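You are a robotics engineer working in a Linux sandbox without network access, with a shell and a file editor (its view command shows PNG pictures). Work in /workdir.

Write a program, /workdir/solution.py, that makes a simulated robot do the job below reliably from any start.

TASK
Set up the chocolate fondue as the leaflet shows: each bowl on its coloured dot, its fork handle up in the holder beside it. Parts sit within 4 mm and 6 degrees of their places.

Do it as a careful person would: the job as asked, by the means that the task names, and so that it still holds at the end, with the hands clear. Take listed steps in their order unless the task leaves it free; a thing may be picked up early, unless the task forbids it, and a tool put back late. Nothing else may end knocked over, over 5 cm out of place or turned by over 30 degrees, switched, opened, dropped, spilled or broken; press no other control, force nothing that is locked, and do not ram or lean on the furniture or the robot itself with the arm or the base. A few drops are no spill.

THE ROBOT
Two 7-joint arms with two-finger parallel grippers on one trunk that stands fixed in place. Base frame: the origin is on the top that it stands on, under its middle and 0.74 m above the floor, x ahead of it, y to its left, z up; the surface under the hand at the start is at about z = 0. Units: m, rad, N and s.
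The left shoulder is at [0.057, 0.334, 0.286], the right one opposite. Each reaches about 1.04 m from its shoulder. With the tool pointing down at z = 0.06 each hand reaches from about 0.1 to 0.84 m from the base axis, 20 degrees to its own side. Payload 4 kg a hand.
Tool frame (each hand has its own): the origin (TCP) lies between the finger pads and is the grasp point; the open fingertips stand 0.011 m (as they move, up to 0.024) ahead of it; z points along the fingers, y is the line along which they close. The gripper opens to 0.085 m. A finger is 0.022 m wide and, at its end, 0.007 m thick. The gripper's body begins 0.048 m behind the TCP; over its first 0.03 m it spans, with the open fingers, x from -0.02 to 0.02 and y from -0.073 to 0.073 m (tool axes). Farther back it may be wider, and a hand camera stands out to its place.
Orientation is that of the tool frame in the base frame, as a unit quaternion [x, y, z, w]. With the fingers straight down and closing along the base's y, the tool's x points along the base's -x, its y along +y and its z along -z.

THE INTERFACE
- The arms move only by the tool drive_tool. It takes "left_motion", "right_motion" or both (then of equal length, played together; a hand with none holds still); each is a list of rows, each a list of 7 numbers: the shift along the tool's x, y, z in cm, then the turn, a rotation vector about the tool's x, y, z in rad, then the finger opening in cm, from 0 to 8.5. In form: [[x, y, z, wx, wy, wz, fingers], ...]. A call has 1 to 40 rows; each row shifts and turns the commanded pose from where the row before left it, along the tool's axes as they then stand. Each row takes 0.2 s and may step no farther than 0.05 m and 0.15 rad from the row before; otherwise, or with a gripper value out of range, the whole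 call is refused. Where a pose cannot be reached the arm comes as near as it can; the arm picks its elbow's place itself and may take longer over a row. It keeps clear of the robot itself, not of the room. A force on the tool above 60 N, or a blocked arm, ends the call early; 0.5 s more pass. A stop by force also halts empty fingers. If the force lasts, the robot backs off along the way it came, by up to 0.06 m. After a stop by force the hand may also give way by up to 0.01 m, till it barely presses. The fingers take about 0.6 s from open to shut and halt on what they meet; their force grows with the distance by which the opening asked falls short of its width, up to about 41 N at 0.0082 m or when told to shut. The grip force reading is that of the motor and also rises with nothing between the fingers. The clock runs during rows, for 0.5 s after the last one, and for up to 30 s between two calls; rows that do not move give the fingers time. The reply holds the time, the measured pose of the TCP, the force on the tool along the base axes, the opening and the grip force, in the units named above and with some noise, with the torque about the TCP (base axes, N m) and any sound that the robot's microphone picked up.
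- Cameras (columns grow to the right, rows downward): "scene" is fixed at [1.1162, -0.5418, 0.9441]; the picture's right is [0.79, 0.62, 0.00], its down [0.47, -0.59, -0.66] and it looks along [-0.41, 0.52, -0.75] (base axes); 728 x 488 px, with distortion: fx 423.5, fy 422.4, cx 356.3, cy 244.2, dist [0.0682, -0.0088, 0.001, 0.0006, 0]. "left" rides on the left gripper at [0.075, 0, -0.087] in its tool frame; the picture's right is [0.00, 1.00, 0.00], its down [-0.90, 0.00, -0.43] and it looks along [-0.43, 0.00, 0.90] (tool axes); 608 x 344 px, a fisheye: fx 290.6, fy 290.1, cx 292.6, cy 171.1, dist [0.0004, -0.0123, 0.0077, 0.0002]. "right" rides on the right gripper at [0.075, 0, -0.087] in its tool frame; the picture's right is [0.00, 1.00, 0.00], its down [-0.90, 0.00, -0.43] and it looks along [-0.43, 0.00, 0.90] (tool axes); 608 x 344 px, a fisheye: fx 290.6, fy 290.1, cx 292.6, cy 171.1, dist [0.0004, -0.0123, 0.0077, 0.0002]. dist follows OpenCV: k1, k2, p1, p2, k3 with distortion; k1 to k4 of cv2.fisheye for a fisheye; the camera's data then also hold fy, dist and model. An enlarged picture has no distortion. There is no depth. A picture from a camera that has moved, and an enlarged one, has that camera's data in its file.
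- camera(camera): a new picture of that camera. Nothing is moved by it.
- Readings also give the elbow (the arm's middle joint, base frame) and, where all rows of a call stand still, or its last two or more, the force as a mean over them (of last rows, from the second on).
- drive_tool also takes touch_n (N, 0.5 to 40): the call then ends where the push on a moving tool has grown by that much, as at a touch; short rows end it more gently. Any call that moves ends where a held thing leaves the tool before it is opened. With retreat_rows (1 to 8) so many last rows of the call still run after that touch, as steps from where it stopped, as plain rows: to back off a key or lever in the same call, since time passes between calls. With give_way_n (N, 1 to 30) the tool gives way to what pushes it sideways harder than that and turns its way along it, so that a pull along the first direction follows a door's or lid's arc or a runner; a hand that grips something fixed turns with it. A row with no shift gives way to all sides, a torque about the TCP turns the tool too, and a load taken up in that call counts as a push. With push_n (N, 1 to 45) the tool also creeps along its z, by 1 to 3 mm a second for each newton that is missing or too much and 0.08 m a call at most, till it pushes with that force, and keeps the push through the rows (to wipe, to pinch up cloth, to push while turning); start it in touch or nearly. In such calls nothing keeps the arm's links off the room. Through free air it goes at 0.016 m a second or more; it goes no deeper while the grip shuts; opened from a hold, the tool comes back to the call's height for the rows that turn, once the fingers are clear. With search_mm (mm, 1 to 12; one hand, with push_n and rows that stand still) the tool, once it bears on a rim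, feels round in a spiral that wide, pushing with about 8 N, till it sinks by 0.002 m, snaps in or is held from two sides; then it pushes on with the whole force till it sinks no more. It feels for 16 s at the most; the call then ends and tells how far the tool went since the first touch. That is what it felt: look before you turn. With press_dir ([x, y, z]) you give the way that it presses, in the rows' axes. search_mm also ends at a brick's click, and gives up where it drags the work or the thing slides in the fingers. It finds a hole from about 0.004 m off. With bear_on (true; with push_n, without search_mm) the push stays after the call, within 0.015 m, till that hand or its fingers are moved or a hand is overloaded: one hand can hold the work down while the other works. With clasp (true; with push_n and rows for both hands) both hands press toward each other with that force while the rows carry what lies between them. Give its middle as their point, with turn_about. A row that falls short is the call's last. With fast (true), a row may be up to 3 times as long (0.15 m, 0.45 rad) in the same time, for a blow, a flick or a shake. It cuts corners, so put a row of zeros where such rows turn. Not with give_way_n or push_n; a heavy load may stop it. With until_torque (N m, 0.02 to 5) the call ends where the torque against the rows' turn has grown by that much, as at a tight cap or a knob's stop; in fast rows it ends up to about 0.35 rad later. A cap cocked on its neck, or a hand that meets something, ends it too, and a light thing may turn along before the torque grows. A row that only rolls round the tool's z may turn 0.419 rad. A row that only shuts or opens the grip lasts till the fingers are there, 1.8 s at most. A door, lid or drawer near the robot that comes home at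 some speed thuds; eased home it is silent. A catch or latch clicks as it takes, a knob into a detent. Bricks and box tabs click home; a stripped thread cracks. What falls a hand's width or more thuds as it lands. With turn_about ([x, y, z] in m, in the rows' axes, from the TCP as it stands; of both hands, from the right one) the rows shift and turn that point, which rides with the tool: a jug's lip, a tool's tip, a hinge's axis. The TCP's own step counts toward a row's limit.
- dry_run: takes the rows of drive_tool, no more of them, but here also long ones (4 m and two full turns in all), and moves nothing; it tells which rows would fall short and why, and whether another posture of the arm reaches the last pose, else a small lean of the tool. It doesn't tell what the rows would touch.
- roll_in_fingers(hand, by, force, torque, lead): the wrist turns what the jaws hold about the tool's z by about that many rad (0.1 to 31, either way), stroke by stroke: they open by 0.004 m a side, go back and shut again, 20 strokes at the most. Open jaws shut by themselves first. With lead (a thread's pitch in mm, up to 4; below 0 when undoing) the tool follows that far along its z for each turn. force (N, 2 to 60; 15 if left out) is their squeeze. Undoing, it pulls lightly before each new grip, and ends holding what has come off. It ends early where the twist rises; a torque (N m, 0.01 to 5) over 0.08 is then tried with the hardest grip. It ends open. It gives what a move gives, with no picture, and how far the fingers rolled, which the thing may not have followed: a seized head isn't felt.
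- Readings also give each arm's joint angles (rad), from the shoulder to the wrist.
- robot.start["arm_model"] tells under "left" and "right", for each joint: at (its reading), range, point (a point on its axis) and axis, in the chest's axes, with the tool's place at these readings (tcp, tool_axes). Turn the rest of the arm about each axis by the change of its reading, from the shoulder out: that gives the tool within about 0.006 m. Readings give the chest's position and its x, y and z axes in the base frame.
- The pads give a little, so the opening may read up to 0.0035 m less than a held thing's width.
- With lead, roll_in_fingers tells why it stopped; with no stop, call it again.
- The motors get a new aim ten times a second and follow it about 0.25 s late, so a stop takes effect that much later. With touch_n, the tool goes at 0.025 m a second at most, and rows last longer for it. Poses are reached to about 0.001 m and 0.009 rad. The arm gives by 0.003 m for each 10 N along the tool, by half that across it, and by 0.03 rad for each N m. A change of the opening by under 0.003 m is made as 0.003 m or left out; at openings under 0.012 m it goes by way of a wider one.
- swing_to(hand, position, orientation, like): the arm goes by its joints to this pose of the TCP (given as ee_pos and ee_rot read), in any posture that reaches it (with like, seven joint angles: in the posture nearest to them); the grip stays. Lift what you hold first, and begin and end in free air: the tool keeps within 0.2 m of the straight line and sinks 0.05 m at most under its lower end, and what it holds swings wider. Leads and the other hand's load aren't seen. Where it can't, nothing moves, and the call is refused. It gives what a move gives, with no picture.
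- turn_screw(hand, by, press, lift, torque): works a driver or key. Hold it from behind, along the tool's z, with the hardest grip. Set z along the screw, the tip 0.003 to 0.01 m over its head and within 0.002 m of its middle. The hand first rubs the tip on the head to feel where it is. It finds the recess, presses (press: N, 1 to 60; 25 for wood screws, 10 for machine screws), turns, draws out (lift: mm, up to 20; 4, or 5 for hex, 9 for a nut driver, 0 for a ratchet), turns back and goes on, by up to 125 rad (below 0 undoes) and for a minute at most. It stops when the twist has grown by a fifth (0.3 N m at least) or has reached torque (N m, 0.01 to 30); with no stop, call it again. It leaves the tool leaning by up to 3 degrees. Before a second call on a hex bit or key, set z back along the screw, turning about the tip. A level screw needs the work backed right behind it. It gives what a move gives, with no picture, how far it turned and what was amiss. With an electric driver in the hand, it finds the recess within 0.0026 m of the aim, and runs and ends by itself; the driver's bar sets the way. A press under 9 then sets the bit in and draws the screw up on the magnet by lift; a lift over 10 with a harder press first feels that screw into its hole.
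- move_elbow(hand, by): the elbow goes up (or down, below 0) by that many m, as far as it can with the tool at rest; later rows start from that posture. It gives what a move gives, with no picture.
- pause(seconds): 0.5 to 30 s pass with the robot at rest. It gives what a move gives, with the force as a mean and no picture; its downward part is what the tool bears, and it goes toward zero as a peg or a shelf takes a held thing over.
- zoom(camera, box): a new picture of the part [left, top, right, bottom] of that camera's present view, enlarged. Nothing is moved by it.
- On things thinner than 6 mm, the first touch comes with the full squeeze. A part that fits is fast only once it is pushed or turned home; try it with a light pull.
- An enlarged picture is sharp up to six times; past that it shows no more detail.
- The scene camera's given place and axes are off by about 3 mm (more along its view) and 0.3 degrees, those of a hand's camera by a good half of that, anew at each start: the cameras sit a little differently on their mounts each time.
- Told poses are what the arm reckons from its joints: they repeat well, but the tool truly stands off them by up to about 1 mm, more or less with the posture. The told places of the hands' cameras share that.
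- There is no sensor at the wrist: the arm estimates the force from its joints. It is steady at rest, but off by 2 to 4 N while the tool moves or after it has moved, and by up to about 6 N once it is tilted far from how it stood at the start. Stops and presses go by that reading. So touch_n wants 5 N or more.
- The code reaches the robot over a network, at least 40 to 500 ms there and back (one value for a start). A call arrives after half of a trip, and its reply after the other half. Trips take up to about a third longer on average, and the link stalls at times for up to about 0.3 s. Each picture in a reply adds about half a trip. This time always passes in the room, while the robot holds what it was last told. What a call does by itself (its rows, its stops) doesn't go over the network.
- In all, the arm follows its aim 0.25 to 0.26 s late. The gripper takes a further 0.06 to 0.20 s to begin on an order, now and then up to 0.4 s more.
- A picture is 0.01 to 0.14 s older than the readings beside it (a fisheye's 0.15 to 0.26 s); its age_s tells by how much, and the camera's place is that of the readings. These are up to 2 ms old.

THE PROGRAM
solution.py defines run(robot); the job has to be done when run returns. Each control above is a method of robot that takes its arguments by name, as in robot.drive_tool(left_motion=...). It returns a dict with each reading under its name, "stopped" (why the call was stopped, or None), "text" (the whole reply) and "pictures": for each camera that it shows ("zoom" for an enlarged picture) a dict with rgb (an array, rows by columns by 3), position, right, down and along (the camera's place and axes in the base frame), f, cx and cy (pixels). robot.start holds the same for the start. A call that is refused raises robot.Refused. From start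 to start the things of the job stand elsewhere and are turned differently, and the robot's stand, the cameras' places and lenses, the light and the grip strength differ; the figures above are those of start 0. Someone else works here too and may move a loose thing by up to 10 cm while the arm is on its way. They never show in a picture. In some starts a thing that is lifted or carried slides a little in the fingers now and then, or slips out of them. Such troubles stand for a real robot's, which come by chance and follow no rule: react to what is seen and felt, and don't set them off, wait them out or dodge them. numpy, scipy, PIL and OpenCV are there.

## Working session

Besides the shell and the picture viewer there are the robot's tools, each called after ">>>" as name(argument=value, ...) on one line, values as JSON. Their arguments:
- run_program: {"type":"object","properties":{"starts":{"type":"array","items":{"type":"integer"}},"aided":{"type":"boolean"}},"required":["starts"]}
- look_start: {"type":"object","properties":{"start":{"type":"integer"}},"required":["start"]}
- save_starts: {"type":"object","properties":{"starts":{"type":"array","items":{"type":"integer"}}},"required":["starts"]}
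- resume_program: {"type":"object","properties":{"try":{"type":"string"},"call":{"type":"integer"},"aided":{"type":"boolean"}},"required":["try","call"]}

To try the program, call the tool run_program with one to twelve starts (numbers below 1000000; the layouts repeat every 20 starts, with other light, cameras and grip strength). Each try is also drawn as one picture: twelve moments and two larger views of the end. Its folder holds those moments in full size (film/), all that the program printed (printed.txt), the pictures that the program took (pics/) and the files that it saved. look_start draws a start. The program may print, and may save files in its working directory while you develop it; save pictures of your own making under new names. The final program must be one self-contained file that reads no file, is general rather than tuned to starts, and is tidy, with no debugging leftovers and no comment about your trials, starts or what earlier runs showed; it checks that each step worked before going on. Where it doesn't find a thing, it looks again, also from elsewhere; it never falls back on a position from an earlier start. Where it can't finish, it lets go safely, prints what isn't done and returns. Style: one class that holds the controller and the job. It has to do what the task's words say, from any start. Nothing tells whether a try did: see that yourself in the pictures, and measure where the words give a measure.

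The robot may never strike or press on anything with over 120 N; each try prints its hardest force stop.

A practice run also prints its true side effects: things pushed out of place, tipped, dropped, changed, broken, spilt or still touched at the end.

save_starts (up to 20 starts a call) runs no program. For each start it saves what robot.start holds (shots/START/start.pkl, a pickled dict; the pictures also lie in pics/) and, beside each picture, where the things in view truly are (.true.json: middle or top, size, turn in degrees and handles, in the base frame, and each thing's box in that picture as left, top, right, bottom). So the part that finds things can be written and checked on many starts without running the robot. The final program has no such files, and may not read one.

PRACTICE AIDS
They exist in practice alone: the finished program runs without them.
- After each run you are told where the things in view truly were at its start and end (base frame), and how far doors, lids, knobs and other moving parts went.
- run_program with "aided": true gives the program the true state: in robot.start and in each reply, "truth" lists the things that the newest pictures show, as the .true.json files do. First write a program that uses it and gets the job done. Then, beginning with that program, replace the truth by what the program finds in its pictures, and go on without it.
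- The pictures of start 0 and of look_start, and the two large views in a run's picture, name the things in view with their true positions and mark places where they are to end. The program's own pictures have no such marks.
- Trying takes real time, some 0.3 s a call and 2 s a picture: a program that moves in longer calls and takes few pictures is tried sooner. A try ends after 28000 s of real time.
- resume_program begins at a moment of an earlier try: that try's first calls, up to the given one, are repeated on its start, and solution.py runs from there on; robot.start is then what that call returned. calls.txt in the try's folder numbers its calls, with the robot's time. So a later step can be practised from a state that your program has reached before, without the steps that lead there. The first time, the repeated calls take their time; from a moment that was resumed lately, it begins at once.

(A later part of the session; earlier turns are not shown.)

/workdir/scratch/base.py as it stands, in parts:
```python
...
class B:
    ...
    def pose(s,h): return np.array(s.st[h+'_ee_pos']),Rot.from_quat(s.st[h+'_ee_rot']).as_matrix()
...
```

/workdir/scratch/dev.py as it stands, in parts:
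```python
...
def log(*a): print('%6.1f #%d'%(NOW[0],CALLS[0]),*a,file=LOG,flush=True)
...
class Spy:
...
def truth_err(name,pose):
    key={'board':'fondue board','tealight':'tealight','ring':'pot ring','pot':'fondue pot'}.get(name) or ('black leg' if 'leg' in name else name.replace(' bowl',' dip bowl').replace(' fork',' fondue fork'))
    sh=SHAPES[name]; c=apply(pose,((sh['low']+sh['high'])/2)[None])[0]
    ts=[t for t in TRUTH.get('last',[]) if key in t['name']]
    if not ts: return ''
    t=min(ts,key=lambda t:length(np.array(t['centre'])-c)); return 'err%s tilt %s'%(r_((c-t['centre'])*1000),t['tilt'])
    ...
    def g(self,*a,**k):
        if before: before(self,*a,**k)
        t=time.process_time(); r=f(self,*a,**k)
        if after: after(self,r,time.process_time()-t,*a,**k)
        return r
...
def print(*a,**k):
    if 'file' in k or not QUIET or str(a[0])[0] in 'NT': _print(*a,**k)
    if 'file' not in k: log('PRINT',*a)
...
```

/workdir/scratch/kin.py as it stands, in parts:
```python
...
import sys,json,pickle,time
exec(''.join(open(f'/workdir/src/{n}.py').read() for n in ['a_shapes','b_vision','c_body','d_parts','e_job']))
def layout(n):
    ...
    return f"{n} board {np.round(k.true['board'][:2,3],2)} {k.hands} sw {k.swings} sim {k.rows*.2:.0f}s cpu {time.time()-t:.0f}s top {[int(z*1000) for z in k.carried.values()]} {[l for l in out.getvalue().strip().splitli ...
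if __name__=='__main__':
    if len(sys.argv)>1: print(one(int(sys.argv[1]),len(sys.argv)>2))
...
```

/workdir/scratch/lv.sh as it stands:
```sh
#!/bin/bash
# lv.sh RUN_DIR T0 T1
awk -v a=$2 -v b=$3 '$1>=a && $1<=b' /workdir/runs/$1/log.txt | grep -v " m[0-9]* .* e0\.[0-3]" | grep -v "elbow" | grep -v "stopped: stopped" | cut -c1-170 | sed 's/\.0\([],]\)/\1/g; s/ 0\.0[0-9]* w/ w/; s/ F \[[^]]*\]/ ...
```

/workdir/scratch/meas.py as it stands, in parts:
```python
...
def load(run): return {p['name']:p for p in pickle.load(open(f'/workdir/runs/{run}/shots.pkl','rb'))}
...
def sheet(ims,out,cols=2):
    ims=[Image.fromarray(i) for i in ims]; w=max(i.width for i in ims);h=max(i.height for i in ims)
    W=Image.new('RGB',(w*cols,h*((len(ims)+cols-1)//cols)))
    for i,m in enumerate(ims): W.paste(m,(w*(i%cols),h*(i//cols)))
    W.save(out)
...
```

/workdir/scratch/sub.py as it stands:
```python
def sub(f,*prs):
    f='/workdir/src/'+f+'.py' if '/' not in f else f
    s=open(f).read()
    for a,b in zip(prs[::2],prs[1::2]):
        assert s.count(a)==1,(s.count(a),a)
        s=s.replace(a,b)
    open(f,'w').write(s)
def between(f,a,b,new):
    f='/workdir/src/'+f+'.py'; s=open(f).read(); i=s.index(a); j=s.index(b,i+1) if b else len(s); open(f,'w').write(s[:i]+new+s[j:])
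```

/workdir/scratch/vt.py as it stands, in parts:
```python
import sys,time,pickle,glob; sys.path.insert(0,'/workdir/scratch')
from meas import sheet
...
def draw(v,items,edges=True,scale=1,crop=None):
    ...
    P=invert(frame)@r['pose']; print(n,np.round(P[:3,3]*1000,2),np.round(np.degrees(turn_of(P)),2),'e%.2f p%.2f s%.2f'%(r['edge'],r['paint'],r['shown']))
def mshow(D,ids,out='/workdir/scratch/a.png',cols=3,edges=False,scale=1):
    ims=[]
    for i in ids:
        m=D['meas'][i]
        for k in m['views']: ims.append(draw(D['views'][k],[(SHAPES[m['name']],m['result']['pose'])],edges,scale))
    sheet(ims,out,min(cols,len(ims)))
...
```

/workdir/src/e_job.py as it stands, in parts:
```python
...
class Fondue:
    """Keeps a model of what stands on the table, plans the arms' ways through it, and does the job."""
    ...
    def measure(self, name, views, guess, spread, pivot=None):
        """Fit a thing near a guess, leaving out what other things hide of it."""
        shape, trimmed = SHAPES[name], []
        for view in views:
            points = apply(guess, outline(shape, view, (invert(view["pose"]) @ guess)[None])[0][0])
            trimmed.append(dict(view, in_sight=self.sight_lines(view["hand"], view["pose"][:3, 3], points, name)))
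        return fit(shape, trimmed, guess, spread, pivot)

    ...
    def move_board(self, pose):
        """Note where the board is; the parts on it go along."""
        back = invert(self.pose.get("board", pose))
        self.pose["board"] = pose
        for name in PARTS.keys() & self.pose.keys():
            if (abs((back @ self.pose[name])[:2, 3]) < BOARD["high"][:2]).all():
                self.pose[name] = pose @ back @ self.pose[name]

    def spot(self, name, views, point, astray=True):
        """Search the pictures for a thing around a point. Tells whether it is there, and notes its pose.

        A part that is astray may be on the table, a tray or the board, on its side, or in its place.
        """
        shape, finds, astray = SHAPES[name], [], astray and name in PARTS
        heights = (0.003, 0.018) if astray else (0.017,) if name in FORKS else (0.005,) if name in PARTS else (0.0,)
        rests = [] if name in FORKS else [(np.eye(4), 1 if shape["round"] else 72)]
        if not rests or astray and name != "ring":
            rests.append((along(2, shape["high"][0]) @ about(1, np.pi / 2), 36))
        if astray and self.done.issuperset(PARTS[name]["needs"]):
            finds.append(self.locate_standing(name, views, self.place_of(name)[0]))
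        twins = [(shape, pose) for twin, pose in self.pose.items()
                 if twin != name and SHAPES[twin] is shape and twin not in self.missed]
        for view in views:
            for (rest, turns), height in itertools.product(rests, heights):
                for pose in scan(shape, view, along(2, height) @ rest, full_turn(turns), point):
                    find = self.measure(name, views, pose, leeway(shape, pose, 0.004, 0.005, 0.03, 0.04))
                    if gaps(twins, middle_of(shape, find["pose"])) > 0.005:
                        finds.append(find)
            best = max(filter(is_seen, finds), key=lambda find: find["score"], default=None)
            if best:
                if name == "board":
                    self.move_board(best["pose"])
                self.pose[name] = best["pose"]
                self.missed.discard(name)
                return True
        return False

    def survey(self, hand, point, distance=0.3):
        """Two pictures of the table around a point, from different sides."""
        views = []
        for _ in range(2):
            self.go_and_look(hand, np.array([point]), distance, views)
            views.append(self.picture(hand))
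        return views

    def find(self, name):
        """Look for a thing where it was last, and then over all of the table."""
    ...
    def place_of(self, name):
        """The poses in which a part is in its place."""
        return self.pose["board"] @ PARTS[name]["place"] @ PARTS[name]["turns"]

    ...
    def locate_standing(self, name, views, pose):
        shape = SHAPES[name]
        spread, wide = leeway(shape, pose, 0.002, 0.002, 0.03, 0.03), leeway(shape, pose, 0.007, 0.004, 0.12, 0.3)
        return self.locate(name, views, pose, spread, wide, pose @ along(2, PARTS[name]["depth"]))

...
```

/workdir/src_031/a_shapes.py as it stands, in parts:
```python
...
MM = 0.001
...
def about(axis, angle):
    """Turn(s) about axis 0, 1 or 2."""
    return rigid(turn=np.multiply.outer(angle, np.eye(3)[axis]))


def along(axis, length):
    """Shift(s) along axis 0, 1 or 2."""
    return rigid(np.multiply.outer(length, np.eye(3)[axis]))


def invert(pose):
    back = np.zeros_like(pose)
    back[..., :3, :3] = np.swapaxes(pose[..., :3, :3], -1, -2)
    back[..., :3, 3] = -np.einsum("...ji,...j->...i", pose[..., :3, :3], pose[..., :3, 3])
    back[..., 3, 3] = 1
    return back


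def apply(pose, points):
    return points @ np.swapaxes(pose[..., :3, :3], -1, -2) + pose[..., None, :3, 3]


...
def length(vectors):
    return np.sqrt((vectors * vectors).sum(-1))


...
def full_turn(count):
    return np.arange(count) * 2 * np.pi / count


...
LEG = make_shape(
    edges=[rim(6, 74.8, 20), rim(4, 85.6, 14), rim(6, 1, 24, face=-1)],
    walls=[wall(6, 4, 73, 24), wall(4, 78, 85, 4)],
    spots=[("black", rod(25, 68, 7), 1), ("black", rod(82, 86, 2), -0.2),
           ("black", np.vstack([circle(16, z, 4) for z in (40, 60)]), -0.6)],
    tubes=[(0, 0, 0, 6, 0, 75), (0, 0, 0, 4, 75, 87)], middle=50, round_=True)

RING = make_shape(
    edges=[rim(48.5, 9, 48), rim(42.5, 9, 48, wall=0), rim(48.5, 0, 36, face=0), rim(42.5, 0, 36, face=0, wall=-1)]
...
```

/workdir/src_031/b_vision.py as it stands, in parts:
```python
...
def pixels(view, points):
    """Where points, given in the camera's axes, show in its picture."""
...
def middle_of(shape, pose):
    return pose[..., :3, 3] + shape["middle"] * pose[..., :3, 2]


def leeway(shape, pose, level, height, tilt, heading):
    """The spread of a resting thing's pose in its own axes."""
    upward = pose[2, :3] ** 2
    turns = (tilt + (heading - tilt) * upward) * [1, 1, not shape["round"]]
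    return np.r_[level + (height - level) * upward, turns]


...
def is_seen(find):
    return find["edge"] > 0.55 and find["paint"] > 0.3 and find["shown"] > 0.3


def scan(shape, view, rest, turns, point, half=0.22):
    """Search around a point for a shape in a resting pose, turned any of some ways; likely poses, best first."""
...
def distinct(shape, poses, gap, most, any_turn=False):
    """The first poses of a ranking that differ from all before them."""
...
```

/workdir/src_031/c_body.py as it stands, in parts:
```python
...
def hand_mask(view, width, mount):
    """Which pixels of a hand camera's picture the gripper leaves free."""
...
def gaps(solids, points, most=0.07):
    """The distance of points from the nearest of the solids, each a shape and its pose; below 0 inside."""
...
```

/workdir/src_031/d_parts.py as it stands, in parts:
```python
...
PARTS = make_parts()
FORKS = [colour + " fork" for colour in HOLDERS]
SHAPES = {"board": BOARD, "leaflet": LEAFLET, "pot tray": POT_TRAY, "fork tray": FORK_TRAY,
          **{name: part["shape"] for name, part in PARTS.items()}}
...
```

```bash
cd /workdir && scratch/lv.sh 032_start19 529 1050 | grep -v " t[0-9]* \[[^]]*\] w" | grep -v "e0\.[45]" | grep -v "drive . [0-9]* \[" | grep -v "plan.*None" | cut -c1-130 | head -80
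```

```text
 529.7 #245 DROP leg 1 from [635, -18, 136] to [([717, -316, 49], 0), ([582, 7, 30], 90), ([703, -221, 49], 5)]
 529.7 #245 PRINT leg 1: the leg 1 was dropped
 529.7 #245 INSTALL leg 1
 529.7 #245 FIND leg 1
 535.8 #250 m296 leg 1 [104, 105] e0.69 p0.71 s0.92 d [-0.6, 0.3, 1.3] [1.1, 2, -0] err[-2.6, 1.7, -1.4] tilt 5
 535.8 #250 m299 leg 1 [104, 105] e0.62 p0.59 s0.81 d [3.7, -5.9, 6.2] [0.1, 0.5, -0] err[-3.2, 3.1, 18.7] tilt 5
 535.8 #250 m307 leg 1 [104, 105] e0.60 p0.50 s0.99 d [6.2, -2.8, 4.4] [0.4, -0.3, 3.7] err[-2, -0, -1] tilt 90
 535.8 #250 spot leg 1 True 4.7s [698.9, -218.4, 4.2]
 535.8 #250 TAKE leg 1
 542.8 #251 plan right leg 1 0.015 3.5 0.7s ((20), (1))
 546.0 #253 m312 leg 2 [106] e0.66 p0.65 s0.80 d [-0.4, 0.6, -0.4] [-0, 0, -0] err[-0.7, 0.8, 0.3] tilt 0
 551.8 #257 m313 pot tray [107, 108] e0.80 p0.79 s0.80 d [0.6, -2.9, 0.8] [0.4, 0.1, -0] err[-1, -0.1, -1.9] tilt 0
 551.8 #257 spot pot tray True 1.6s [641, -341, 1.1]
 551.8 #257 m319 leg 1 [107, 108] e0.75 p0.81 s0.34 d [-0.2, 2.3, -1.4] [-0.3, -0.3, -0] err[-0.8, -2.2, -4.2] tilt 0
 551.8 #257 m320 leg 1 [107, 108] e0.72 p0.50 s0.82 d [-1.5, 0.5, 4.2] [-0.5, 1.5, 0] err[-2.1, 2.4, 1.7] tilt 5
 551.8 #257 m324 leg 1 [107, 108] e0.70 p0.39 s0.99 d [3.3, -9.5, 0.1] [-2.7, 1.6, -0] err[-1.9, 2, 12.2] tilt 5
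 551.8 #257 m325 leg 1 [107, 108] e0.64 p0.80 s0.71 d [-1.5, 3.9, -8.9] [-0.5, 0, 0] err[-1.1, -1.2, 3.3] tilt 0
 551.8 #257 spot leg 1 True 5.2s [699.8, -219, 7.2]
 551.8 #257 plan right leg 1 0.015 3.5 0.8s ((14), (2))
 562.4 #259 m336 leg 2 [109] e0.63 p0.74 s0.49 d [0.2, -0.2, -0] [0, 0.1, -0] err[-0.4, 0.6, 0.3] tilt 0
 568.9 #263 m337 pot tray [110, 111] e0.78 p0.86 s0.80 d [0.1, -0.1, 1.4] [0.5, 0.4, -0.2] err[-0.7, -0.1, -1.8] tilt 0
 568.9 #263 spot pot tray True 1.6s [641.2, -341, 1.2]
 568.9 #263 m344 leg 1 [110, 111] e0.79 p0.82 s0.35 d [0.1, 1, -2.4] [-0.4, -0.1, 0] err[-0.8, -2.2, -5] tilt 0
 568.9 #263 m348 leg 1 [110, 111] e0.62 p0.81 s0.95 d [-0.9, -6.1, -7.6] [-1, 0.1, -0] err[-0.9, -0.8, 4.9] tilt 0
 568.9 #263 m351 leg 1 [110, 111] e0.67 p0.47 s0.98 d [-3.4, -5.3, -9.5] [-1.4, 2.2, 0] err[-2.8, 1.9, 2.9] tilt 5
 568.9 #263 m356 leg 1 [110, 111] e0.65 p0.63 s0.97 d [2.3, -1.3, 3] [0.2, -0.1, -2.1] err[-5.5, -9.3, -2.9] tilt 90
 568.9 #263 spot leg 1 True 5.8s [593.4, 37.8, 27.2]
 568.9 #263 plan right leg 1 0.015 3.5 0.8s ((12), (7))
 587.2 #266 m360 leg 1 [112] e0.74 p0.46 s0.92 d [2.2, 1, 1.2] [-0, 0, -1.1] err[-4, -8, -1.7] tilt 90
 597.2 #272 PUT right leg 1
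 602.9 #274 m361 leg 1 [113] e0.70 p0.55 s0.80 d [1, -1.2, -0.3] [-1.2, -1.1, -0] err[-0.5, -0.9, 8.2] tilt 178
 602.9 #274 m362 leg 1 [113] e0.77 p0.80 s0.78 d [3.2, -7.5, 15.7] [-8.7, -4.9, -0.1] err[-1.1, -1.5, 23.6] tilt 178
 602.9 #274 m363 leg 1 [113] e0.80 p0.80 s0.79 d [0.6, -0.3, 0] [-0.2, -0.4, 0.1] err[-0.8, -1.6, 23.6] tilt 178
 611.9 #279 m365 leg 1 [114, 115] e0.79 p0.69 s0.46 d [0.6, -1.9, 1.3] [-0.8, -0.5, -0.1] err[-0.3, -2, 10.5] tilt 178
 611.9 #279 m366 board [114, 115] e0.81 p0.50 s0.71 d [0.1, 0.6, 0.5] [-0, 0, 0] err[0, 0.1, -0.3] tilt 0
 620.2 #283 drive r 12 t8 [622, 0, 114] err [0.2, 0.2, 19.2] w11.6 
 626.2 #288 m367 leg 1 [116, 117] e0.64 p0.68 s0.44 d [-1.3, 0.6, 0] [0.5, 0.9, -0.2] err[-0.6, -1, 11] tilt 178
 626.2 #288 m368 leg 1 [116, 117] e0.63 p0.70 s0.44 d [-1.2, 1.4, 0.7] [1, 1, -0.1] err[-0.5, -0.5, 11.6] tilt 178
 626.2 #288 m369 board [116, 117] e0.69 p0.50 s0.69 d [-1, 0.9, -0.5] [0, 0, -0.2] err[-1, 1, -0.8] tilt 0
 634.4 #292 drive r 12 t10 [621, 2, 113] err [0.7, 0.5, 19.9] w11.6 
 635.7 #294 m370 leg 1 [118] e0.67 p0.48 s0.68 d [-0.2, -1.3, -0.3] [-2, -0.7, -0] err[-0.2, -0.6, 10.2] tilt 177
 635.7 #294 m371 leg 1 [118] e0.77 p0.78 s0.81 d [3.4, -5.6, 12.8] [-7.8, -5.2, -0.1] err[-0.1, -0.6, 22.7] tilt 177
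 635.7 #294 m372 leg 1 [118] e0.77 p0.78 s0.80 d [-0, 0, 0.2] [-0, 0, -0] err[-0.1, -0.6, 22.9] tilt 177
 642.7 #299 m374 leg 1 [119, 120] e0.86 p0.65 s0.44 d [-0.6, -1.5, -0] [-1, -0.5, -0.2] err[-0.2, -1.7, 9.7] tilt 178
 642.7 #299 m375 board [119, 120] e0.83 p0.40 s0.72 d [1.2, -0.7, 0.5] [-0, 0, 0.2] err[0.2, 0.3, -0.3] tilt 0
 651.3 #303 drive r 12 t12 [623, 1, 113] err [0.6, 0.5, 18.9] w11.6 
 657.6 #308 m376 leg 1 [121, 122] e0.83 p0.59 s0.44 d [-0.4, -1, -0.3] [-0.4, -0, -0.2] err[-0.9, -2, 10.4] tilt 178
 657.6 #308 m377 board [121, 122] e0.80 p0.45 s0.68 d [-0, -0, 0.1] [0, 0, 0] err[0.2, 0.3, -0.2] tilt 0
 665.7 #312 drive r 12 t12 [623, 1, 113] err [0.2, 0, 18.7] w11.6 
 667.1 #314 m379 leg 1 [123] e0.80 p0.80 s0.89 d [7.5, -4, 5.5] [-6.2, -7.4, 0.2] err[2.3, -1.3, 14.5] tilt 177
 667.1 #314 m380 leg 1 [123] e0.80 p0.80 s0.89 d [0, 0, 0] [0, -0, 0] err[2.3, -1.3, 14.5] tilt 177
 674.4 #319 m382 leg 1 [124, 125] e0.83 p0.70 s0.45 d [-0.5, -1.2, -0.1] [-0.2, 0.5, -0.3] err[-0.2, -3.2, 10.1] tilt 177
 674.4 #319 m383 board [124, 125] e0.84 p0.50 s0.72 d [0.2, -0, 0.1] [-0, 0, -0] err[0.4, 0.2, -0.1] tilt 0
 683.2 #323 drive r 12 t12 [623, 1, 113] err [0.7, -0.6, 18.5] w11.6 
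 689.7 #328 m384 leg 1 [126, 127] e0.83 p0.60 s0.44 d [-0.7, -1.1, -0.2] [-0.4, 0.1, -0.3] err[-0.2, -3.6, 9.6] tilt 177
 689.7 #328 m385 board [126, 127] e0.83 p0.50 s0.69 d [-0.2, 0.2, -0.2] [0, -0, -0] err[0.2, 0.5, -0.3] tilt 0
 697.6 #332 drive r 12 t12 [624, 2, 117] err [0.7, -0.1, 22.7] w11.6 
 699.0 #333 PRINT leg 1: the leg 1 doesn't go into its place
 699.0 #333 SET_DOWN right
 711.9 #336 drive r 7 t8 [562, -39, 48] err [0.4, 1, 8.2] w11.6 
 714.7 #338 INSTALL leg 1
 714.7 #338 TAKE leg 1
 719.6 #339 plan left leg 1 0.015 3.5 0.7s ((12), (8))
 724.4 #341 m386 leg 1 [128] e0.73 p0.32 s0.99 d [2.8, 0.1, 1] [0.1, -0, 0.8] err[-3.1, -7.9, -2.5] tilt 90
 734.2 #347 PUT left leg 1
 747.3 #353 m387 leg 1 [129, 130] e0.66 p0.66 s0.93 d [-0.6, 1.7, 1.4] [-0.5, 0.6, -0.4] err[-0.3, -0.2, 10] tilt 179
 747.3 #353 m388 leg 1 [129, 130] e0.67 p0.66 s0.93 d [-0.6, 1.6, 1.5] [-0.6, 0.6, -0.4] err[-0.3, -0.2, 10.1] tilt 179
 747.3 #353 m389 board [129, 130] e0.84 p0.72 s0.75 d [-0.5, -0.8, -0.3] [-0, -0, 0] err[-0.3, -0.3, -0.7] tilt 0
 756.3 #357 drive l 12 t8 [637, 2, 103] err [0.1, -0.2, 19.3] w11.6 
 771.5 #363 m390 leg 1 [131, 132] e0.67 p0.43 s0.93 d [0.3, 0.4, 0.3] [0.5, -0, -0] err[-0.4, -0.6, 10.6] tilt 179
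 771.5 #363 m391 leg 1 [131, 132] e0.67 p0.43 s0.93 d [0.3, 0.4, 0.3] [0.6, 0, -0] err[-0.4, -0.6, 10.6] tilt 179
 771.5 #363 m392 board [131, 132] e0.85 p0.85 s0.66 d [0.1, -0, -0] [-0, 0, -0] err[-0.2, -0.3, -0.7] tilt 0
 779.8 #367 drive l 12 t10 [637, 2, 103] err [0.3, -1.2, 19.7] w11.6 
 793.4 #373 m393 leg 1 [133, 134] e0.68 p0.44 s0.94 d [0.5, 1.4, -0] [1.1, -0.3, 0.1] err[-0.5, -0.6, 10.6] tilt 179
 793.4 #373 m394 leg 1 [133, 134] e0.66 p0.51 s0.94 d [0.1, 1, 0.8] [0.7, 0.3, -0.3] err[-0.4, -0.7, 11.4] tilt 179
 793.4 #373 m395 board [133, 134] e0.83 p0.82 s0.65 d [-0, -0, 0.1] [0, 0, 0] err[-0.3, -0.3, -0.6] tilt 0
 802.0 #377 drive l 12 t12 [637, 2, 102] err [0.5, -0.7, 19.8] w11.6 
 815.6 #383 m396 leg 1 [135, 136] e0.69 p0.46 s0.94 d [0.4, 0.7, -0.1] [0.7, -0.3, 0.1] err[0.1, -1.4, 11.2] tilt 179
 815.6 #383 m397 leg 1 [135, 136] e0.67 p0.52 s0.94 d [0.1, 0.7, 0.2] [0.7, 0.6, -0.4] err[0.5, -1.4, 11.5] tilt 179
 815.6 #383 m398 board [135, 136] e0.86 p0.86 s0.66 d [0.2, -0.2, -0.1] [0, -0, -0] err[-0, -0.5, -0.7] tilt 0
```

```bash
cd /workdir/scratch && cat > cases.py <<'E'
"""collect first surveys after drops: cases.py runs/032*"""
import sys,re; sys.path.insert(0,'/workdir/scratch')
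from vt import *
import os
out=pickle.load(open('/workdir/scratch/cases.pkl','rb')) if os.path.exists('/workdir/scratch/cases.pkl') else {}
for d in sys.argv[1:]:
    D=pickle.load(open(d+'/dev.pkl','rb')); want=None
    for l in open(d+'/log.txt'):
        m=re.search(r'PRINT (.*?): the .* (was dropped|slipped out)',l)
        if m: want=m[1]
        m=re.search(r' m(\d+) (.*?) \[',l)
        if m and m[2]==want:
            M=D['meas'][int(m[1])]; out[d.split('/')[-1]+':'+m[1]]=dict(name=want,views=[D['views'][i] for i in M['views']],pose=M['pose']); want=None
pickle.dump(out,open('/workdir/scratch/cases.pkl','wb')); print(len(out))
E
python3 cases.py ../runs/032* && cat > cs.py <<'E'
"""cs.py FILTER : run spot on recorded cases"""
import sys; sys.path.insert(0,'/workdir/scratch')
from vt import *
C=pickle.load(open('/workdir/scratch/cases.pkl','rb'))
class R: start=pickle.load(open('/workdir/shots/0/start.pkl','rb'))
def key(name): return {'tealight':'tealight','ring':'pot ring','pot':'fondue pot'}.get(name) or ('black leg' if 'leg' in name else name.replace(' bowl',' dip bowl').replace(' fork',' fondue fork'))
def prep(k):
    c=C[k]; V=[dict(v) for v in c['views']]
    for v in V: v['rgb']=cv2.imdecode(v['rgb'],1); v['maps']={}; v['free']=hand_mask(v,v['width'],v['mount'])
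    j=Fondue(R); j.pose=dict(c['pose']); j.missed={c['name']}; j.done=set(PARTS[c['name']]['needs']); return j,V,c['name']
def one(k):
    j,V,name=prep(k); sh=SHAPES[name]; t=time.time(); pt=middle_of(sh,j.pose[name])*[1,1,0]+[0,0,.02]; ok=j.spot(name,V,pt); P=j.pose[name]
    c=apply(P,((sh['low']+sh['high'])/2)[None])[0]; ts=[t for v in V for t in v['truth'] or [] if key(name) in t['name']]
    f=j.measure(name,V,P,leeway(sh,P,.0005,.0005,.002,.002)); s='%s %s %s e%.2f p%.2f tilt %.0f'%(k,name,ok,f['edge'],f['paint'],np.degrees(np.arccos(min(P[2,2],1))))
    T=min(ts,key=lambda t:length(t['centre']-c)) if ts else None
    if T: s+=' true %d err %s'%(T['tilt'],np.round((c-T['centre'])*1000)); c=np.array(T['centre'])
    ims=[]
    for v in V:
        u=np.clip(pixels(v,apply(invert(v['pose']),c[None]))[0],[65,65],[540,278]); ims.append(draw(v,[(sh,P)] if ok else [],False,2,(u[0]-64,u[1]-64,u[0]+64,u[1]+64))[:255,:255])
    return s+' %.0fs'%(time.time()-t),ims,not ok or not T or T['tilt']>3
if __name__=='__main__':
    from multiprocessing import Pool
    ims=[]
    for s,im,odd in Pool().imap(one,[k for k in C if any(f in C[k]['name'] or f in k for f in sys.argv[1].split(','))]):
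        print(s,'*'*odd); ims+=im*odd
    if ims: sheet(ims[:30],'/workdir/scratch/a.png',6)
E
OMP_NUM_THREADS=1 python3 cs.py leg,bowl,tea,pot
```

```text
44
032_start0:60 tealight True e0.84 p1.00 tilt 0 true 0 err [-0.  2. -1.] 3s 
032_start0:87 leg 1 True e0.77 p0.82 tilt 1 true 0 err [-0.  1. -1.] 5s 
032_start0:121 leg 3 True e0.84 p0.81 tilt 0 true 0 err [ 0.  1. -1.] 5s 
032_start0:160 pot True e0.68 p0.81 tilt 92 true 42 err [  42. -218.  -71.] 11s *
032_start0:608 red bowl True e0.77 p0.68 tilt 1 true 0 err [ 2. -0. -3.] 5s 
032_start0:640 blue bowl True e0.74 p0.98 tilt 0 true 0 err [ 1. -1. -3.] 4s 
032_start14:63 tealight True e0.86 p1.00 tilt 0 true 0 err [ 0. -0.  1.] 3s 
032_start14:80 leg 1 True e0.72 p0.43 tilt 90 true 90 err [ 0. -0. -1.] 5s *
032_start14:136 leg 3 True e0.74 p0.81 tilt 1 true 0 err [ 1.  0. -2.] 5s 
032_start14:170 green bowl True e0.78 p0.93 tilt 0 true 0 err [ 1.  0. -2.] 5s 
032_start14:196 red bowl True e0.81 p0.79 tilt 0 true 0 err [-1.  0. -1.] 4s 
032_start14:217 blue bowl True e0.70 p0.99 tilt 0 true 0 err [ 1.  1. -3.] 5s 
032_start19:75 tealight False e0.11 p0.00 tilt 0 true 149 err [ 4. 70. 45.] 5s *
032_start19:293 leg 1 True e0.67 p0.72 tilt 2 true 5 err [-3.  2. -1.] 5s *
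032_start19:456 red bowl True e0.77 p0.51 tilt 1 true 0 err [ 1.  0. -1.] 4s 
032_start19:472 red bowl True e0.82 p0.58 tilt 0 true 0 err [ 2. -0. -2.] 5s 
032_start19:517 blue bowl True e0.84 p0.95 tilt 1 true 0 err [ 0. -1. -1.] 4s 
032_start23:61 tealight True e0.84 p1.00 tilt 0 true 0 err [-3.  0. -2.] 2s 
032_start23:96 tealight True e0.86 p1.00 tilt 1 true 0 err [ 1. -0.  1.] 3s 
032_start23:112 leg 1 True e0.76 p0.78 tilt 0 true 0 err [ 1.  2. -1.] 5s 
032_start23:139 leg 2 True e0.68 p0.71 tilt 91 true 96 err [-0.  1. -2.] 5s *
032_start4:62 tealight True e0.70 p1.00 tilt 0 true 19 err [ 2. -2.  2.] 3s *
032_start4:111 leg 1 True e0.76 p0.75 tilt 1 true 0 err [ 0.  0. -4.] 5s 
032_start4:146 leg 3 True e0.77 p0.87 tilt 1 true 0 err [0. 1. 1.] 5s 
032_start4:186 pot True e0.91 p0.98 tilt 0 true 0 err [ 0.  0. -2.] 6s 
032_start4:226 red bowl True e0.57 p0.41 tilt 90 true 62 err [ 27. 154.   4.] 5s *
032_start4:526 blue bowl False e0.12 p0.16 tilt 0 true 17 err [ 10. -16.  47.] 8s *
032_start9:64 tealight True e0.87 p1.00 tilt 0 true 0 err [-0. -0.  0.] 3s 
032_start9:81 leg 1 True e0.75 p0.90 tilt 0 true 0 err [ 1.  0. -1.] 5s 
032_start9:110 leg 2 True e0.79 p0.70 tilt 0 true 0 err [ 0.  1. -0.] 5s 
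032_start9:138 leg 3 True e0.76 p0.58 tilt 90 true 90 err [  2.  -2. -14.] 5s *
032_start9:170 red bowl True e0.62 p0.58 tilt 0 true 24 err [ 5. -0. -6.] 5s *
032_start9:212 blue bowl True e0.75 p0.96 tilt 0 true 2 err [ 0. -0. -2.] 6s 
```

View /workdir/scratch/a.png

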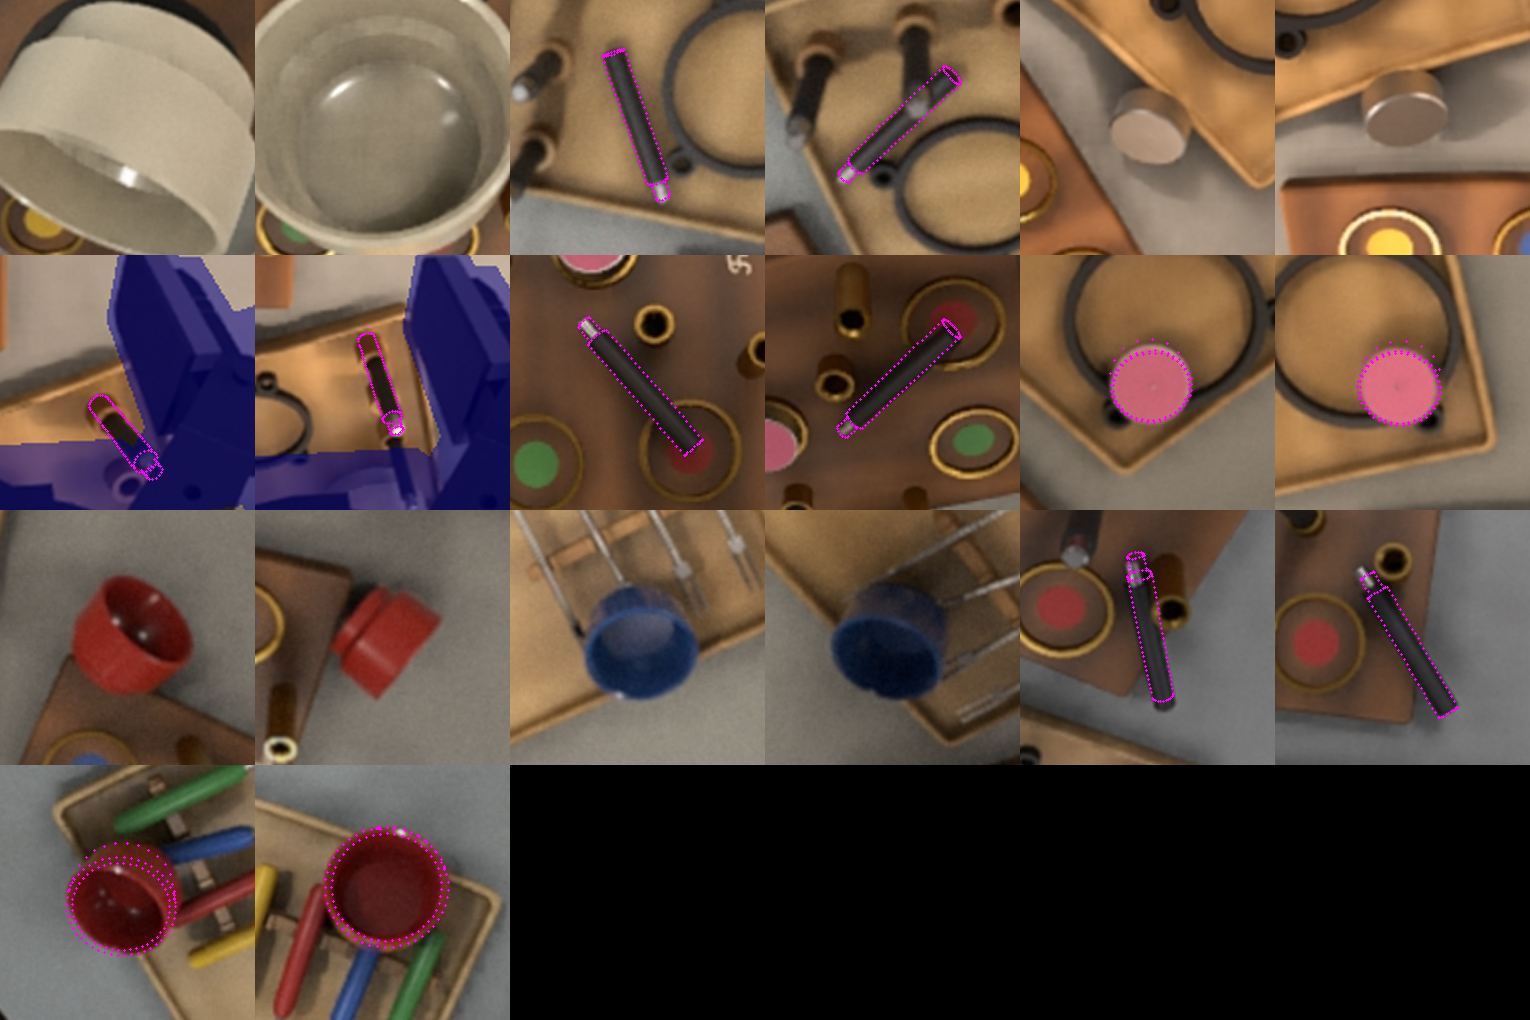

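```bash
cd /workdir/scratch && cat > ed.py <<'E'
from sub import *
between('e_job','    def spot(self','    def survey(self','''    def refit_fallen(self, name, views, pose):
        """Further fits of a part that may be propped up on something; a leg may also lie the other way round."""
        shape, finds = SHAPES[name], []
        tilt = min(0.012 / shape["high"][2], 0.3)
        for guess in (pose, pose @ LEG_REVERSED) if shape is LEG and pose[2, 2] < 0.8 else (pose,):
            for size in (1, 0.5):
                finds.append(self.measure(name, views, guess, size * leeway(shape, guess, 0.007, 0.007, tilt, tilt)))
                guess = finds[-1]["pose"]
        return [dict(find, score=find["score"] - 0.03) for find in finds]

    def spot(self, name, views, point, astray=True):
        """Search the pictures for a thing around a point. Tells whether it is there, and notes its pose.

        A part that is astray may be on the table, a tray or the board, on its side, or in its place.
        """
        shape, finds, astray = SHAPES[name], [], astray and name in PARTS
        heights = (0.003, 0.018) if astray else (0.017,) if name in FORKS else (0.005,) if name in PARTS else (0.0,)
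        rests = [] if name in FORKS else [(np.eye(4), 1 if shape["round"] else 72)]
        if not rests or astray and name not in ("ring", "pot"):
            rests.append((along(2, shape["high"][0]) @ about(1, np.pi / 2), 36))
        if astray and self.done.issuperset(PARTS[name]["needs"]):
            finds.append(self.locate_standing(name, views, self.place_of(name)[0]))
        taken = [(SHAPES[other], pose) for other, pose in self.pose.items()
                 if other not in self.missed | {name} and (SHAPES[other] is shape or astray and other == "board")]

        def ranked():
            possible = [find for find in finds if gaps(taken, middle_of(shape, find["pose"])) > 0.003]
            return sorted(possible, key=lambda find: -find["score"])

        for view in views:
            for (rest, turns), height in itertools.product(rests, heights):
                for pose in scan(shape, view, along(2, height) @ rest, full_turn(turns), point):
                    finds.append(self.measure(name, views, pose, leeway(shape, pose, 0.004, 0.005, 0.03, 0.04)))
            likely = np.array([find["pose"] for find in ranked() if astray and find["paint"] > 0.3])
            for pose in distinct(shape, likely, 0.02, 3, any_turn=True):
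                finds += self.refit_fallen(name, views, pose)
            best = next(filter(is_seen, ranked()), None)
            if best:
                if name == "board":
                    self.move_board(best["pose"])
                self.pose[name] = best["pose"]
                self.missed.discard(name)
                return True
        return False

''')
sub('a_shapes','''(0, 0, 0, 4, 75, 87)], middle=50, round_=True)
''','''(0, 0, 0, 4, 75, 87)], middle=50, round_=True)
LEG_REVERSED = along(2, 75 * MM) @ about(1, np.pi)
''')
E
python3 ed.py && python3 - <<'E'
import pickle
C=pickle.load(open('cases.pkl','rb')); D=pickle.load(open('../runs/032_start19/dev.pkl','rb')); M=D['meas'][356]; P=dict(M['pose']); P['leg 3']=P['leg 1']; P['leg 1']=M['guess']
C['032_start19:356']=dict(name='leg 1',views=[D['views'][i] for i in M['views']],pose=P)
C['032_start19:293']['pose']['leg 3']=P['leg 3']
pickle.dump(C,open('cases.pkl','wb'))
E
OMP_NUM_THREADS=1 python3 cs.py 032 | sed 's/032_start//'
```

```text
0:60 tealight True e0.84 p1.00 tilt 0 true 0 err [-0.  2. -1.] 4s 
0:87 leg 1 True e0.77 p0.82 tilt 1 true 0 err [-0.  1. -1.] 7s 
0:121 leg 3 True e0.84 p0.81 tilt 0 true 0 err [ 0.  1. -1.] 6s 
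0:147 ring True e0.77 p0.99 tilt 1 true 0 err [12. -5. -0.] 6s 
0:160 pot True e0.60 p0.86 tilt 29 true 42 err [ 53. 206. -70.] 5s *
0:608 red bowl True e0.77 p0.68 tilt 1 true 0 err [ 2. -0. -3.] 7s 
0:640 blue bowl True e0.74 p0.98 tilt 0 true 0 err [ 1. -1. -3.] 4s 
0:658 red fork True e0.88 p0.79 tilt 90 true 87 err [ 2. -1.  2.] 4s *
0:737 yellow fork True e0.79 p0.90 tilt 91 true 90 err [ 2. -0. -1.] 5s *
14:63 tealight True e0.86 p1.00 tilt 0 true 0 err [ 0. -0.  1.] 3s 
14:80 leg 1 True e0.72 p0.43 tilt 90 true 90 err [ 0. -0. -1.] 8s *
14:136 leg 3 True e0.73 p0.82 tilt 0 true 0 err [ 1.  0. -1.] 7s 
14:170 green bowl True e0.78 p0.93 tilt 0 true 0 err [ 1.  0. -2.] 5s 
14:196 red bowl True e0.81 p0.79 tilt 0 true 0 err [-1.  0. -1.] 6s 
14:217 blue bowl True e0.70 p0.99 tilt 0 true 0 err [ 1.  1. -3.] 7s 
14:240 red fork True e0.83 p0.79 tilt 90 true 90 err [ 1. -1. -1.] 5s *
14:342 yellow fork True e0.75 p0.41 tilt 89 true 97 err [-197. -257.  -10.] 5s *
19:75 tealight False e0.11 p0.00 tilt 0 true 149 err [ 4. 70. 45.] 4s *
19:293 leg 1 True e0.75 p0.47 tilt 87 true 90 err [-1. -1.  1.] 8s *
19:456 red bowl True e0.77 p0.51 tilt 1 true 0 err [ 1.  0. -1.] 7s 
19:472 red bowl True e0.82 p0.58 tilt 0 true 0 err [ 2. -0. -2.] 7s 
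19:517 blue bowl True e0.84 p0.95 tilt 1 true 0 err [ 0. -1. -1.] 5s 
19:538 yellow fork True e0.78 p0.86 tilt 90 true 90 err [ 2. -1. -1.] 5s *
23:61 tealight True e0.84 p1.00 tilt 0 true 0 err [-3.  0. -2.] 3s 
23:96 tealight True e0.86 p1.00 tilt 1 true 0 err [ 1. -0.  1.] 3s 
23:112 leg 1 True e0.76 p0.78 tilt 0 true 0 err [ 1.  2. -1.] 7s 
23:139 leg 2 True e0.72 p0.68 tilt 96 true 96 err [-0.  1. -1.] 8s *
4:62 tealight True e0.85 p1.00 tilt 18 true 19 err [ 1. -1.  1.] 3s *
4:111 leg 1 True e0.76 p0.75 tilt 1 true 0 err [ 0.  0. -4.] 8s 
4:146 leg 3 True e0.77 p0.87 tilt 1 true 0 err [0. 1. 1.] 8s 
4:171 ring True e0.73 p0.70 tilt 1 true 0 err [10. -9. -0.] 8s 
4:186 pot True e0.91 p0.98 tilt 0 true 0 err [ 0.  0. -2.] 5s 
4:226 red bowl True e0.63 p0.64 tilt 72 true 62 err [ 32. 147.  -2.] 8s *
4:526 blue bowl True e0.67 p0.96 tilt 17 true 17 err [ 1.  0. -2.] 7s *
4:665 yellow fork True e0.63 p0.49 tilt 90 true 108 err [  1. -11. -30.] 5s *
4:687 red fork True e0.84 p0.87 tilt 101 true 100 err [ 1.  1. -0.] 5s *
9:64 tealight True e0.87 p1.00 tilt 0 true 0 err [-0. -0.  0.] 3s 
9:81 leg 1 True e0.75 p0.90 tilt 0 true 0 err [ 1.  0. -1.] 7s 
9:110 leg 2 True e0.79 p0.70 tilt 0 true 0 err [ 0.  1. -0.] 7s 
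9:138 leg 3 True e0.74 p0.62 tilt 91 true 90 err [-0.  0. -2.] 7s *
9:170 red bowl True e0.78 p0.77 tilt 22 true 24 err [-0. -0. -2.] 6s *
9:212 blue bowl True e0.75 p0.96 tilt 0 true 2 err [ 0. -0. -2.] 8s 
9:243 red fork True e0.84 p0.89 tilt 90 true 90 err [ 2.  1. -1.] 5s *
9:264 yellow fork True e0.80 p0.67 tilt 91 true 90 err [ 1. -1.  3.] 5s *
19:356 leg 1 True e0.82 p0.59 tilt 90 true 90 err [  9. 196. -21.] 7s *
```

```bash
cd /workdir/scratch && cat > t1.py <<'E'
from cs import *
for k in ('032_start4:226','032_start14:342','032_start4:665'):
    j,V,name=prep(k); sh=SHAPES[name]; pt=middle_of(sh,j.pose[name])*[1,1,0]+[0,0,.02]
    print(k,[(t['centre'],t['tilt'],t['yaw']) for v in V for t in v['truth'] if key(name) in t['name']])
    for v in V:
      for tilt in (0.8,np.pi/2):
        for P in scan(sh,v,along(2,.003+sh['high'][0]*np.sin(tilt))@about(1,tilt),full_turn(36),pt):
            f=j.measure(name,V,P,leeway(sh,P,.004,.005,.03,.04)); g=j.refit_fallen(name,V,f['pose'])[-1]
            if f['paint']>.2: print('  %.1f'%tilt,np.round(middle_of(sh,P)*1000),'e%.2f p%.2f -> e%.2f p%.2f s%.2f tilt %.0f'%(f['edge'],f['paint'],g['edge'],g['paint'],g['shown'],np.degrees(np.arccos(g['pose'][2,2]))),np.round(middle_of(sh,g['pose'])*1000))
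E
OMP_NUM_THREADS=1 python3 t1.py
```

```text
032_start4:226 [([0.626, 0.161, 0.027], 62, -145.0), ([0.626, 0.161, 0.027], 62, -145.0)]
  0.8 [654. 320.  43.] e0.55 p0.22 -> e0.58 p0.44 s0.51 tilt 64 [659. 311.  34.]
  0.8 [630. 164.  43.] e0.37 p0.66 -> e0.46 p0.60 s0.99 tilt 28 [628. 162.  30.]
  0.8 [542. -20.  43.] e0.30 p0.23 -> e0.63 p0.27 s0.38 tilt 49 [532. -27.  51.]
  1.6 [653. 326.  31.] e0.58 p0.41 -> e0.64 p0.63 s0.53 tilt 73 [657. 318.  28.]
  1.6 [636. 159.  31.] e0.35 p0.77 -> e0.66 p0.59 s0.98 tilt 120 [627. 162.  26.]
  1.6 [626. 179.  31.] e0.35 p0.31 -> e0.37 p0.54 s0.99 tilt 58 [628. 168.  30.]
  1.6 [612. 152.  31.] e0.29 p0.46 -> e0.77 p0.62 s0.99 tilt 61 [635. 157.  31.]
  0.8 [619. 168.  43.] e0.31 p0.54 -> e0.76 p0.65 s0.99 tilt 62 [634. 158.  33.]
  1.6 [621. 161.  31.] e0.35 p0.70 -> e0.76 p0.55 s0.99 tilt 62 [634. 157.  32.]
  1.6 [618. 184.  31.] e0.30 p0.28 -> e0.67 p0.51 s0.98 tilt 120 [626. 161.  26.]
032_start14:342 [([0.48, 0.329, 0.021], 97, -166.0), ([0.48, 0.329, 0.021], 97, -166.0)]
  0.8 [510. 120.  98.] e0.45 p0.38 -> e0.49 p0.37 s0.83 tilt 48 [509. 120.  99.]
  0.8 [553. 247.  98.] e0.35 p0.29 -> e0.35 p0.30 s0.99 tilt 44 [552. 247.  97.]
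  0.8 [530. 269.  98.] e0.36 p0.32 -> e0.36 p0.32 s0.99 tilt 46 [528. 271.  94.]
  0.8 [445. 153.  98.] e0.45 p0.31 -> e0.47 p0.30 s0.99 tilt 44 [449. 153. 102.]
  1.6 [505. 300.   9.] e0.67 p0.87 -> e0.75 p0.87 s0.96 tilt 97 [509. 294.  15.]
  1.6 [327. 160.   9.] e0.71 p0.69 -> e0.51 p0.65 s0.19 tilt 90 [326. 156.  10.]
  1.6 [289. 116.   9.] e0.90 p0.41 -> e0.79 p0.26 s0.64 tilt 88 [287. 119.  13.]
  1.6 [331. 115.   9.] e0.18 p0.51 -> e0.34 p0.62 s0.16 tilt 90 [331. 116.   9.]
  0.8 [500. 230.  98.] e0.43 p0.31 -> e0.43 p0.37 s0.99 tilt 42 [502. 229.  93.]
  0.8 [485. 246.  98.] e0.37 p0.46 -> e0.40 p0.47 s0.99 tilt 49 [484. 248.  98.]
  0.8 [384. 155.  98.] e0.36 p0.46 -> e0.36 p0.63 s0.98 tilt 50 [386. 156.  87.]
  0.8 [410. 156.  98.] e0.38 p0.36 -> e0.39 p0.44 s0.98 tilt 45 [403. 157.  96.]
  1.6 [510. 301.   9.] e0.70 p0.84 -> e0.75 p0.87 s0.96 tilt 97 [509. 294.  15.]
  1.6 [493. 314.   9.] e0.44 p0.54 -> e0.47 p0.53 s0.79 tilt 90 [493. 314.   7.]
  1.6 [525. 281.   9.] e0.52 p0.46 -> e0.72 p0.84 s0.96 tilt 93 [510. 293.  20.]
032_start4:665 [([0.567, 0.266, 0.036], 108, -33.0), ([0.567, 0.266, 0.036], 108, -33.0)]
  0.8 [606. 296.  98.] e0.33 p0.50 -> e0.34 p0.50 s0.99 tilt 45 [604. 298.  98.]
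  0.8 [517. 139.  98.] e0.42 p0.42 -> e0.52 p0.38 s0.99 tilt 50 [519. 145. 102.]
  1.6 [610. 269.   9.] e0.63 p0.49 -> e0.63 p0.49 s0.94 tilt 90 [610. 268.   6.]
  1.6 [631. 275.   9.] e0.45 p0.47 -> e0.64 p0.49 s0.94 tilt 90 [610. 268.   6.]
  1.6 [441. 126.   9.] e0.21 p0.58 -> e0.22 p0.57 s0.35 tilt 90 [440. 126.   9.]
  0.8 [618. 240.  98.] e0.38 p0.57 -> e0.41 p0.58 s0.99 tilt 49 [622. 235. 103.]
  0.8 [464. 122.  98.] e0.37 p0.22 -> e0.39 p0.32 s0.99 tilt 50 [460. 126.  92.]
  0.8 [536. 156.  98.] e0.22 p0.27 -> e0.37 p0.20 s0.60 tilt 48 [543. 151. 109.]
  0.8 [640. 239.  98.] e0.28 p0.27 -> e0.41 p0.57 s0.99 tilt 49 [621. 239.  98.]
  1.6 [609. 279.   9.] e0.49 p0.63 -> e0.52 p0.62 s0.94 tilt 91 [608. 276.  15.]
  1.6 [474. 153.   9.] e0.00 p0.42 -> e0.00 p0.42 s0.00 tilt 90 [474. 153.   9.]
  1.6 [629. 279.   9.] e0.39 p0.44 -> e0.50 p0.69 s0.94 tilt 91 [608. 275.  16.]
  1.6 [443. 147.   9.] e0.00 p0.50 -> e0.00 p0.50 s0.00 tilt 90 [443. 147.   9.]
```

```bash
cd /workdir/scratch && cat > ed.py <<'E'
from sub import *
between('e_job','''
        def ranked():''','''            if best:
                if name == "board":''','''        for view in views:
            for (rest, turns), height in itertools.product(rests, heights):
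                for pose in scan(shape, view, along(2, height) @ rest, full_turn(turns), point):
                    finds.append(self.measure(name, views, pose, leeway(shape, pose, 0.004, 0.005, 0.03, 0.04)))
                    if astray and finds[-1]["paint"] > 0.35:
                        finds += self.refit_fallen(name, views, finds[-1]["pose"])
            finds = [find for find in finds if is_seen(find) and gaps(taken, middle_of(shape, find["pose"])) > 0.003]
            best = max(finds, key=lambda find: find["score"] + 0.15 * astray * find["shown"], default=None)
''')
sub('e_job','''            if best:
                if name == "board":''','''            if best and (best["score"] > 1 or not astray or view is views[-1]):
                if name == "board":''','tilt = min(0.012 / shape["high"][2], 0.3)','tilt = 0.15 if shape["high"][2] > 0.08 else 0.3')
E
python3 ed.py; OMP_NUM_THREADS=1 python3 cs.py 032 | sed 's/032_start//' | awk '{print}' | grep -E "\*|[0-9][0-9]\."
```

```text
0:147 ring True e0.77 p0.99 tilt 1 true 0 err [12. -5. -0.] 7s 
0:160 pot True e0.77 p0.83 tilt 42 true 42 err [ 41. 193. -67.] 9s *
0:658 red fork True e0.88 p0.79 tilt 90 true 87 err [ 2. -1.  2.] 5s *
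0:737 yellow fork True e0.77 p0.90 tilt 90 true 90 err [ 2. -0. -1.] 8s *
14:80 leg 1 True e0.72 p0.43 tilt 90 true 90 err [ 0. -0. -1.] 29s *
14:240 red fork True e0.83 p0.79 tilt 90 true 90 err [ 1. -1. -1.] 5s *
14:342 yellow fork True e0.75 p0.87 tilt 97 true 97 err [ 1. -1. -1.] 7s *
19:75 tealight False e0.11 p0.00 tilt 0 true 149 err [ 4. 70. 45.] 4s *
19:293 leg 1 True e0.73 p0.46 tilt 90 true 90 err [-1. -1. -1.] 24s *
19:472 red bowl True e0.74 p0.86 tilt 109 true 0 err [127. 214.  28.] 12s 
19:538 yellow fork True e0.78 p0.86 tilt 90 true 90 err [ 2. -1. -1.] 6s *
23:139 leg 2 True e0.72 p0.68 tilt 96 true 96 err [-0.  1. -1.] 24s *
4:62 tealight True e0.85 p1.00 tilt 17 true 19 err [ 1. -1.  1.] 5s *
4:171 ring True e0.73 p0.70 tilt 1 true 0 err [10. -9. -0.] 10s 
4:226 red bowl True e0.76 p0.53 tilt 61 true 62 err [ 0. -1. -1.] 16s *
4:526 blue bowl True e0.67 p0.96 tilt 17 true 17 err [ 1.  0. -2.] 9s *
4:665 yellow fork True e0.82 p0.82 tilt 109 true 108 err [ 2.  0. -0.] 7s *
4:687 red fork True e0.84 p0.87 tilt 101 true 100 err [1. 1. 0.] 6s *
9:138 leg 3 True e0.75 p0.62 tilt 91 true 90 err [-0. -0. -2.] 30s *
9:170 red bowl True e0.78 p0.77 tilt 22 true 24 err [-0. -0. -2.] 8s *
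9:243 red fork True e0.84 p0.89 tilt 90 true 90 err [ 2.  1. -1.] 5s *
9:264 yellow fork True e0.80 p0.67 tilt 91 true 90 err [ 1. -1.  3.] 6s *
19:356 leg 1 True e0.83 p0.65 tilt 90 true 90 err [  8. 196. -21.] 13s *
```

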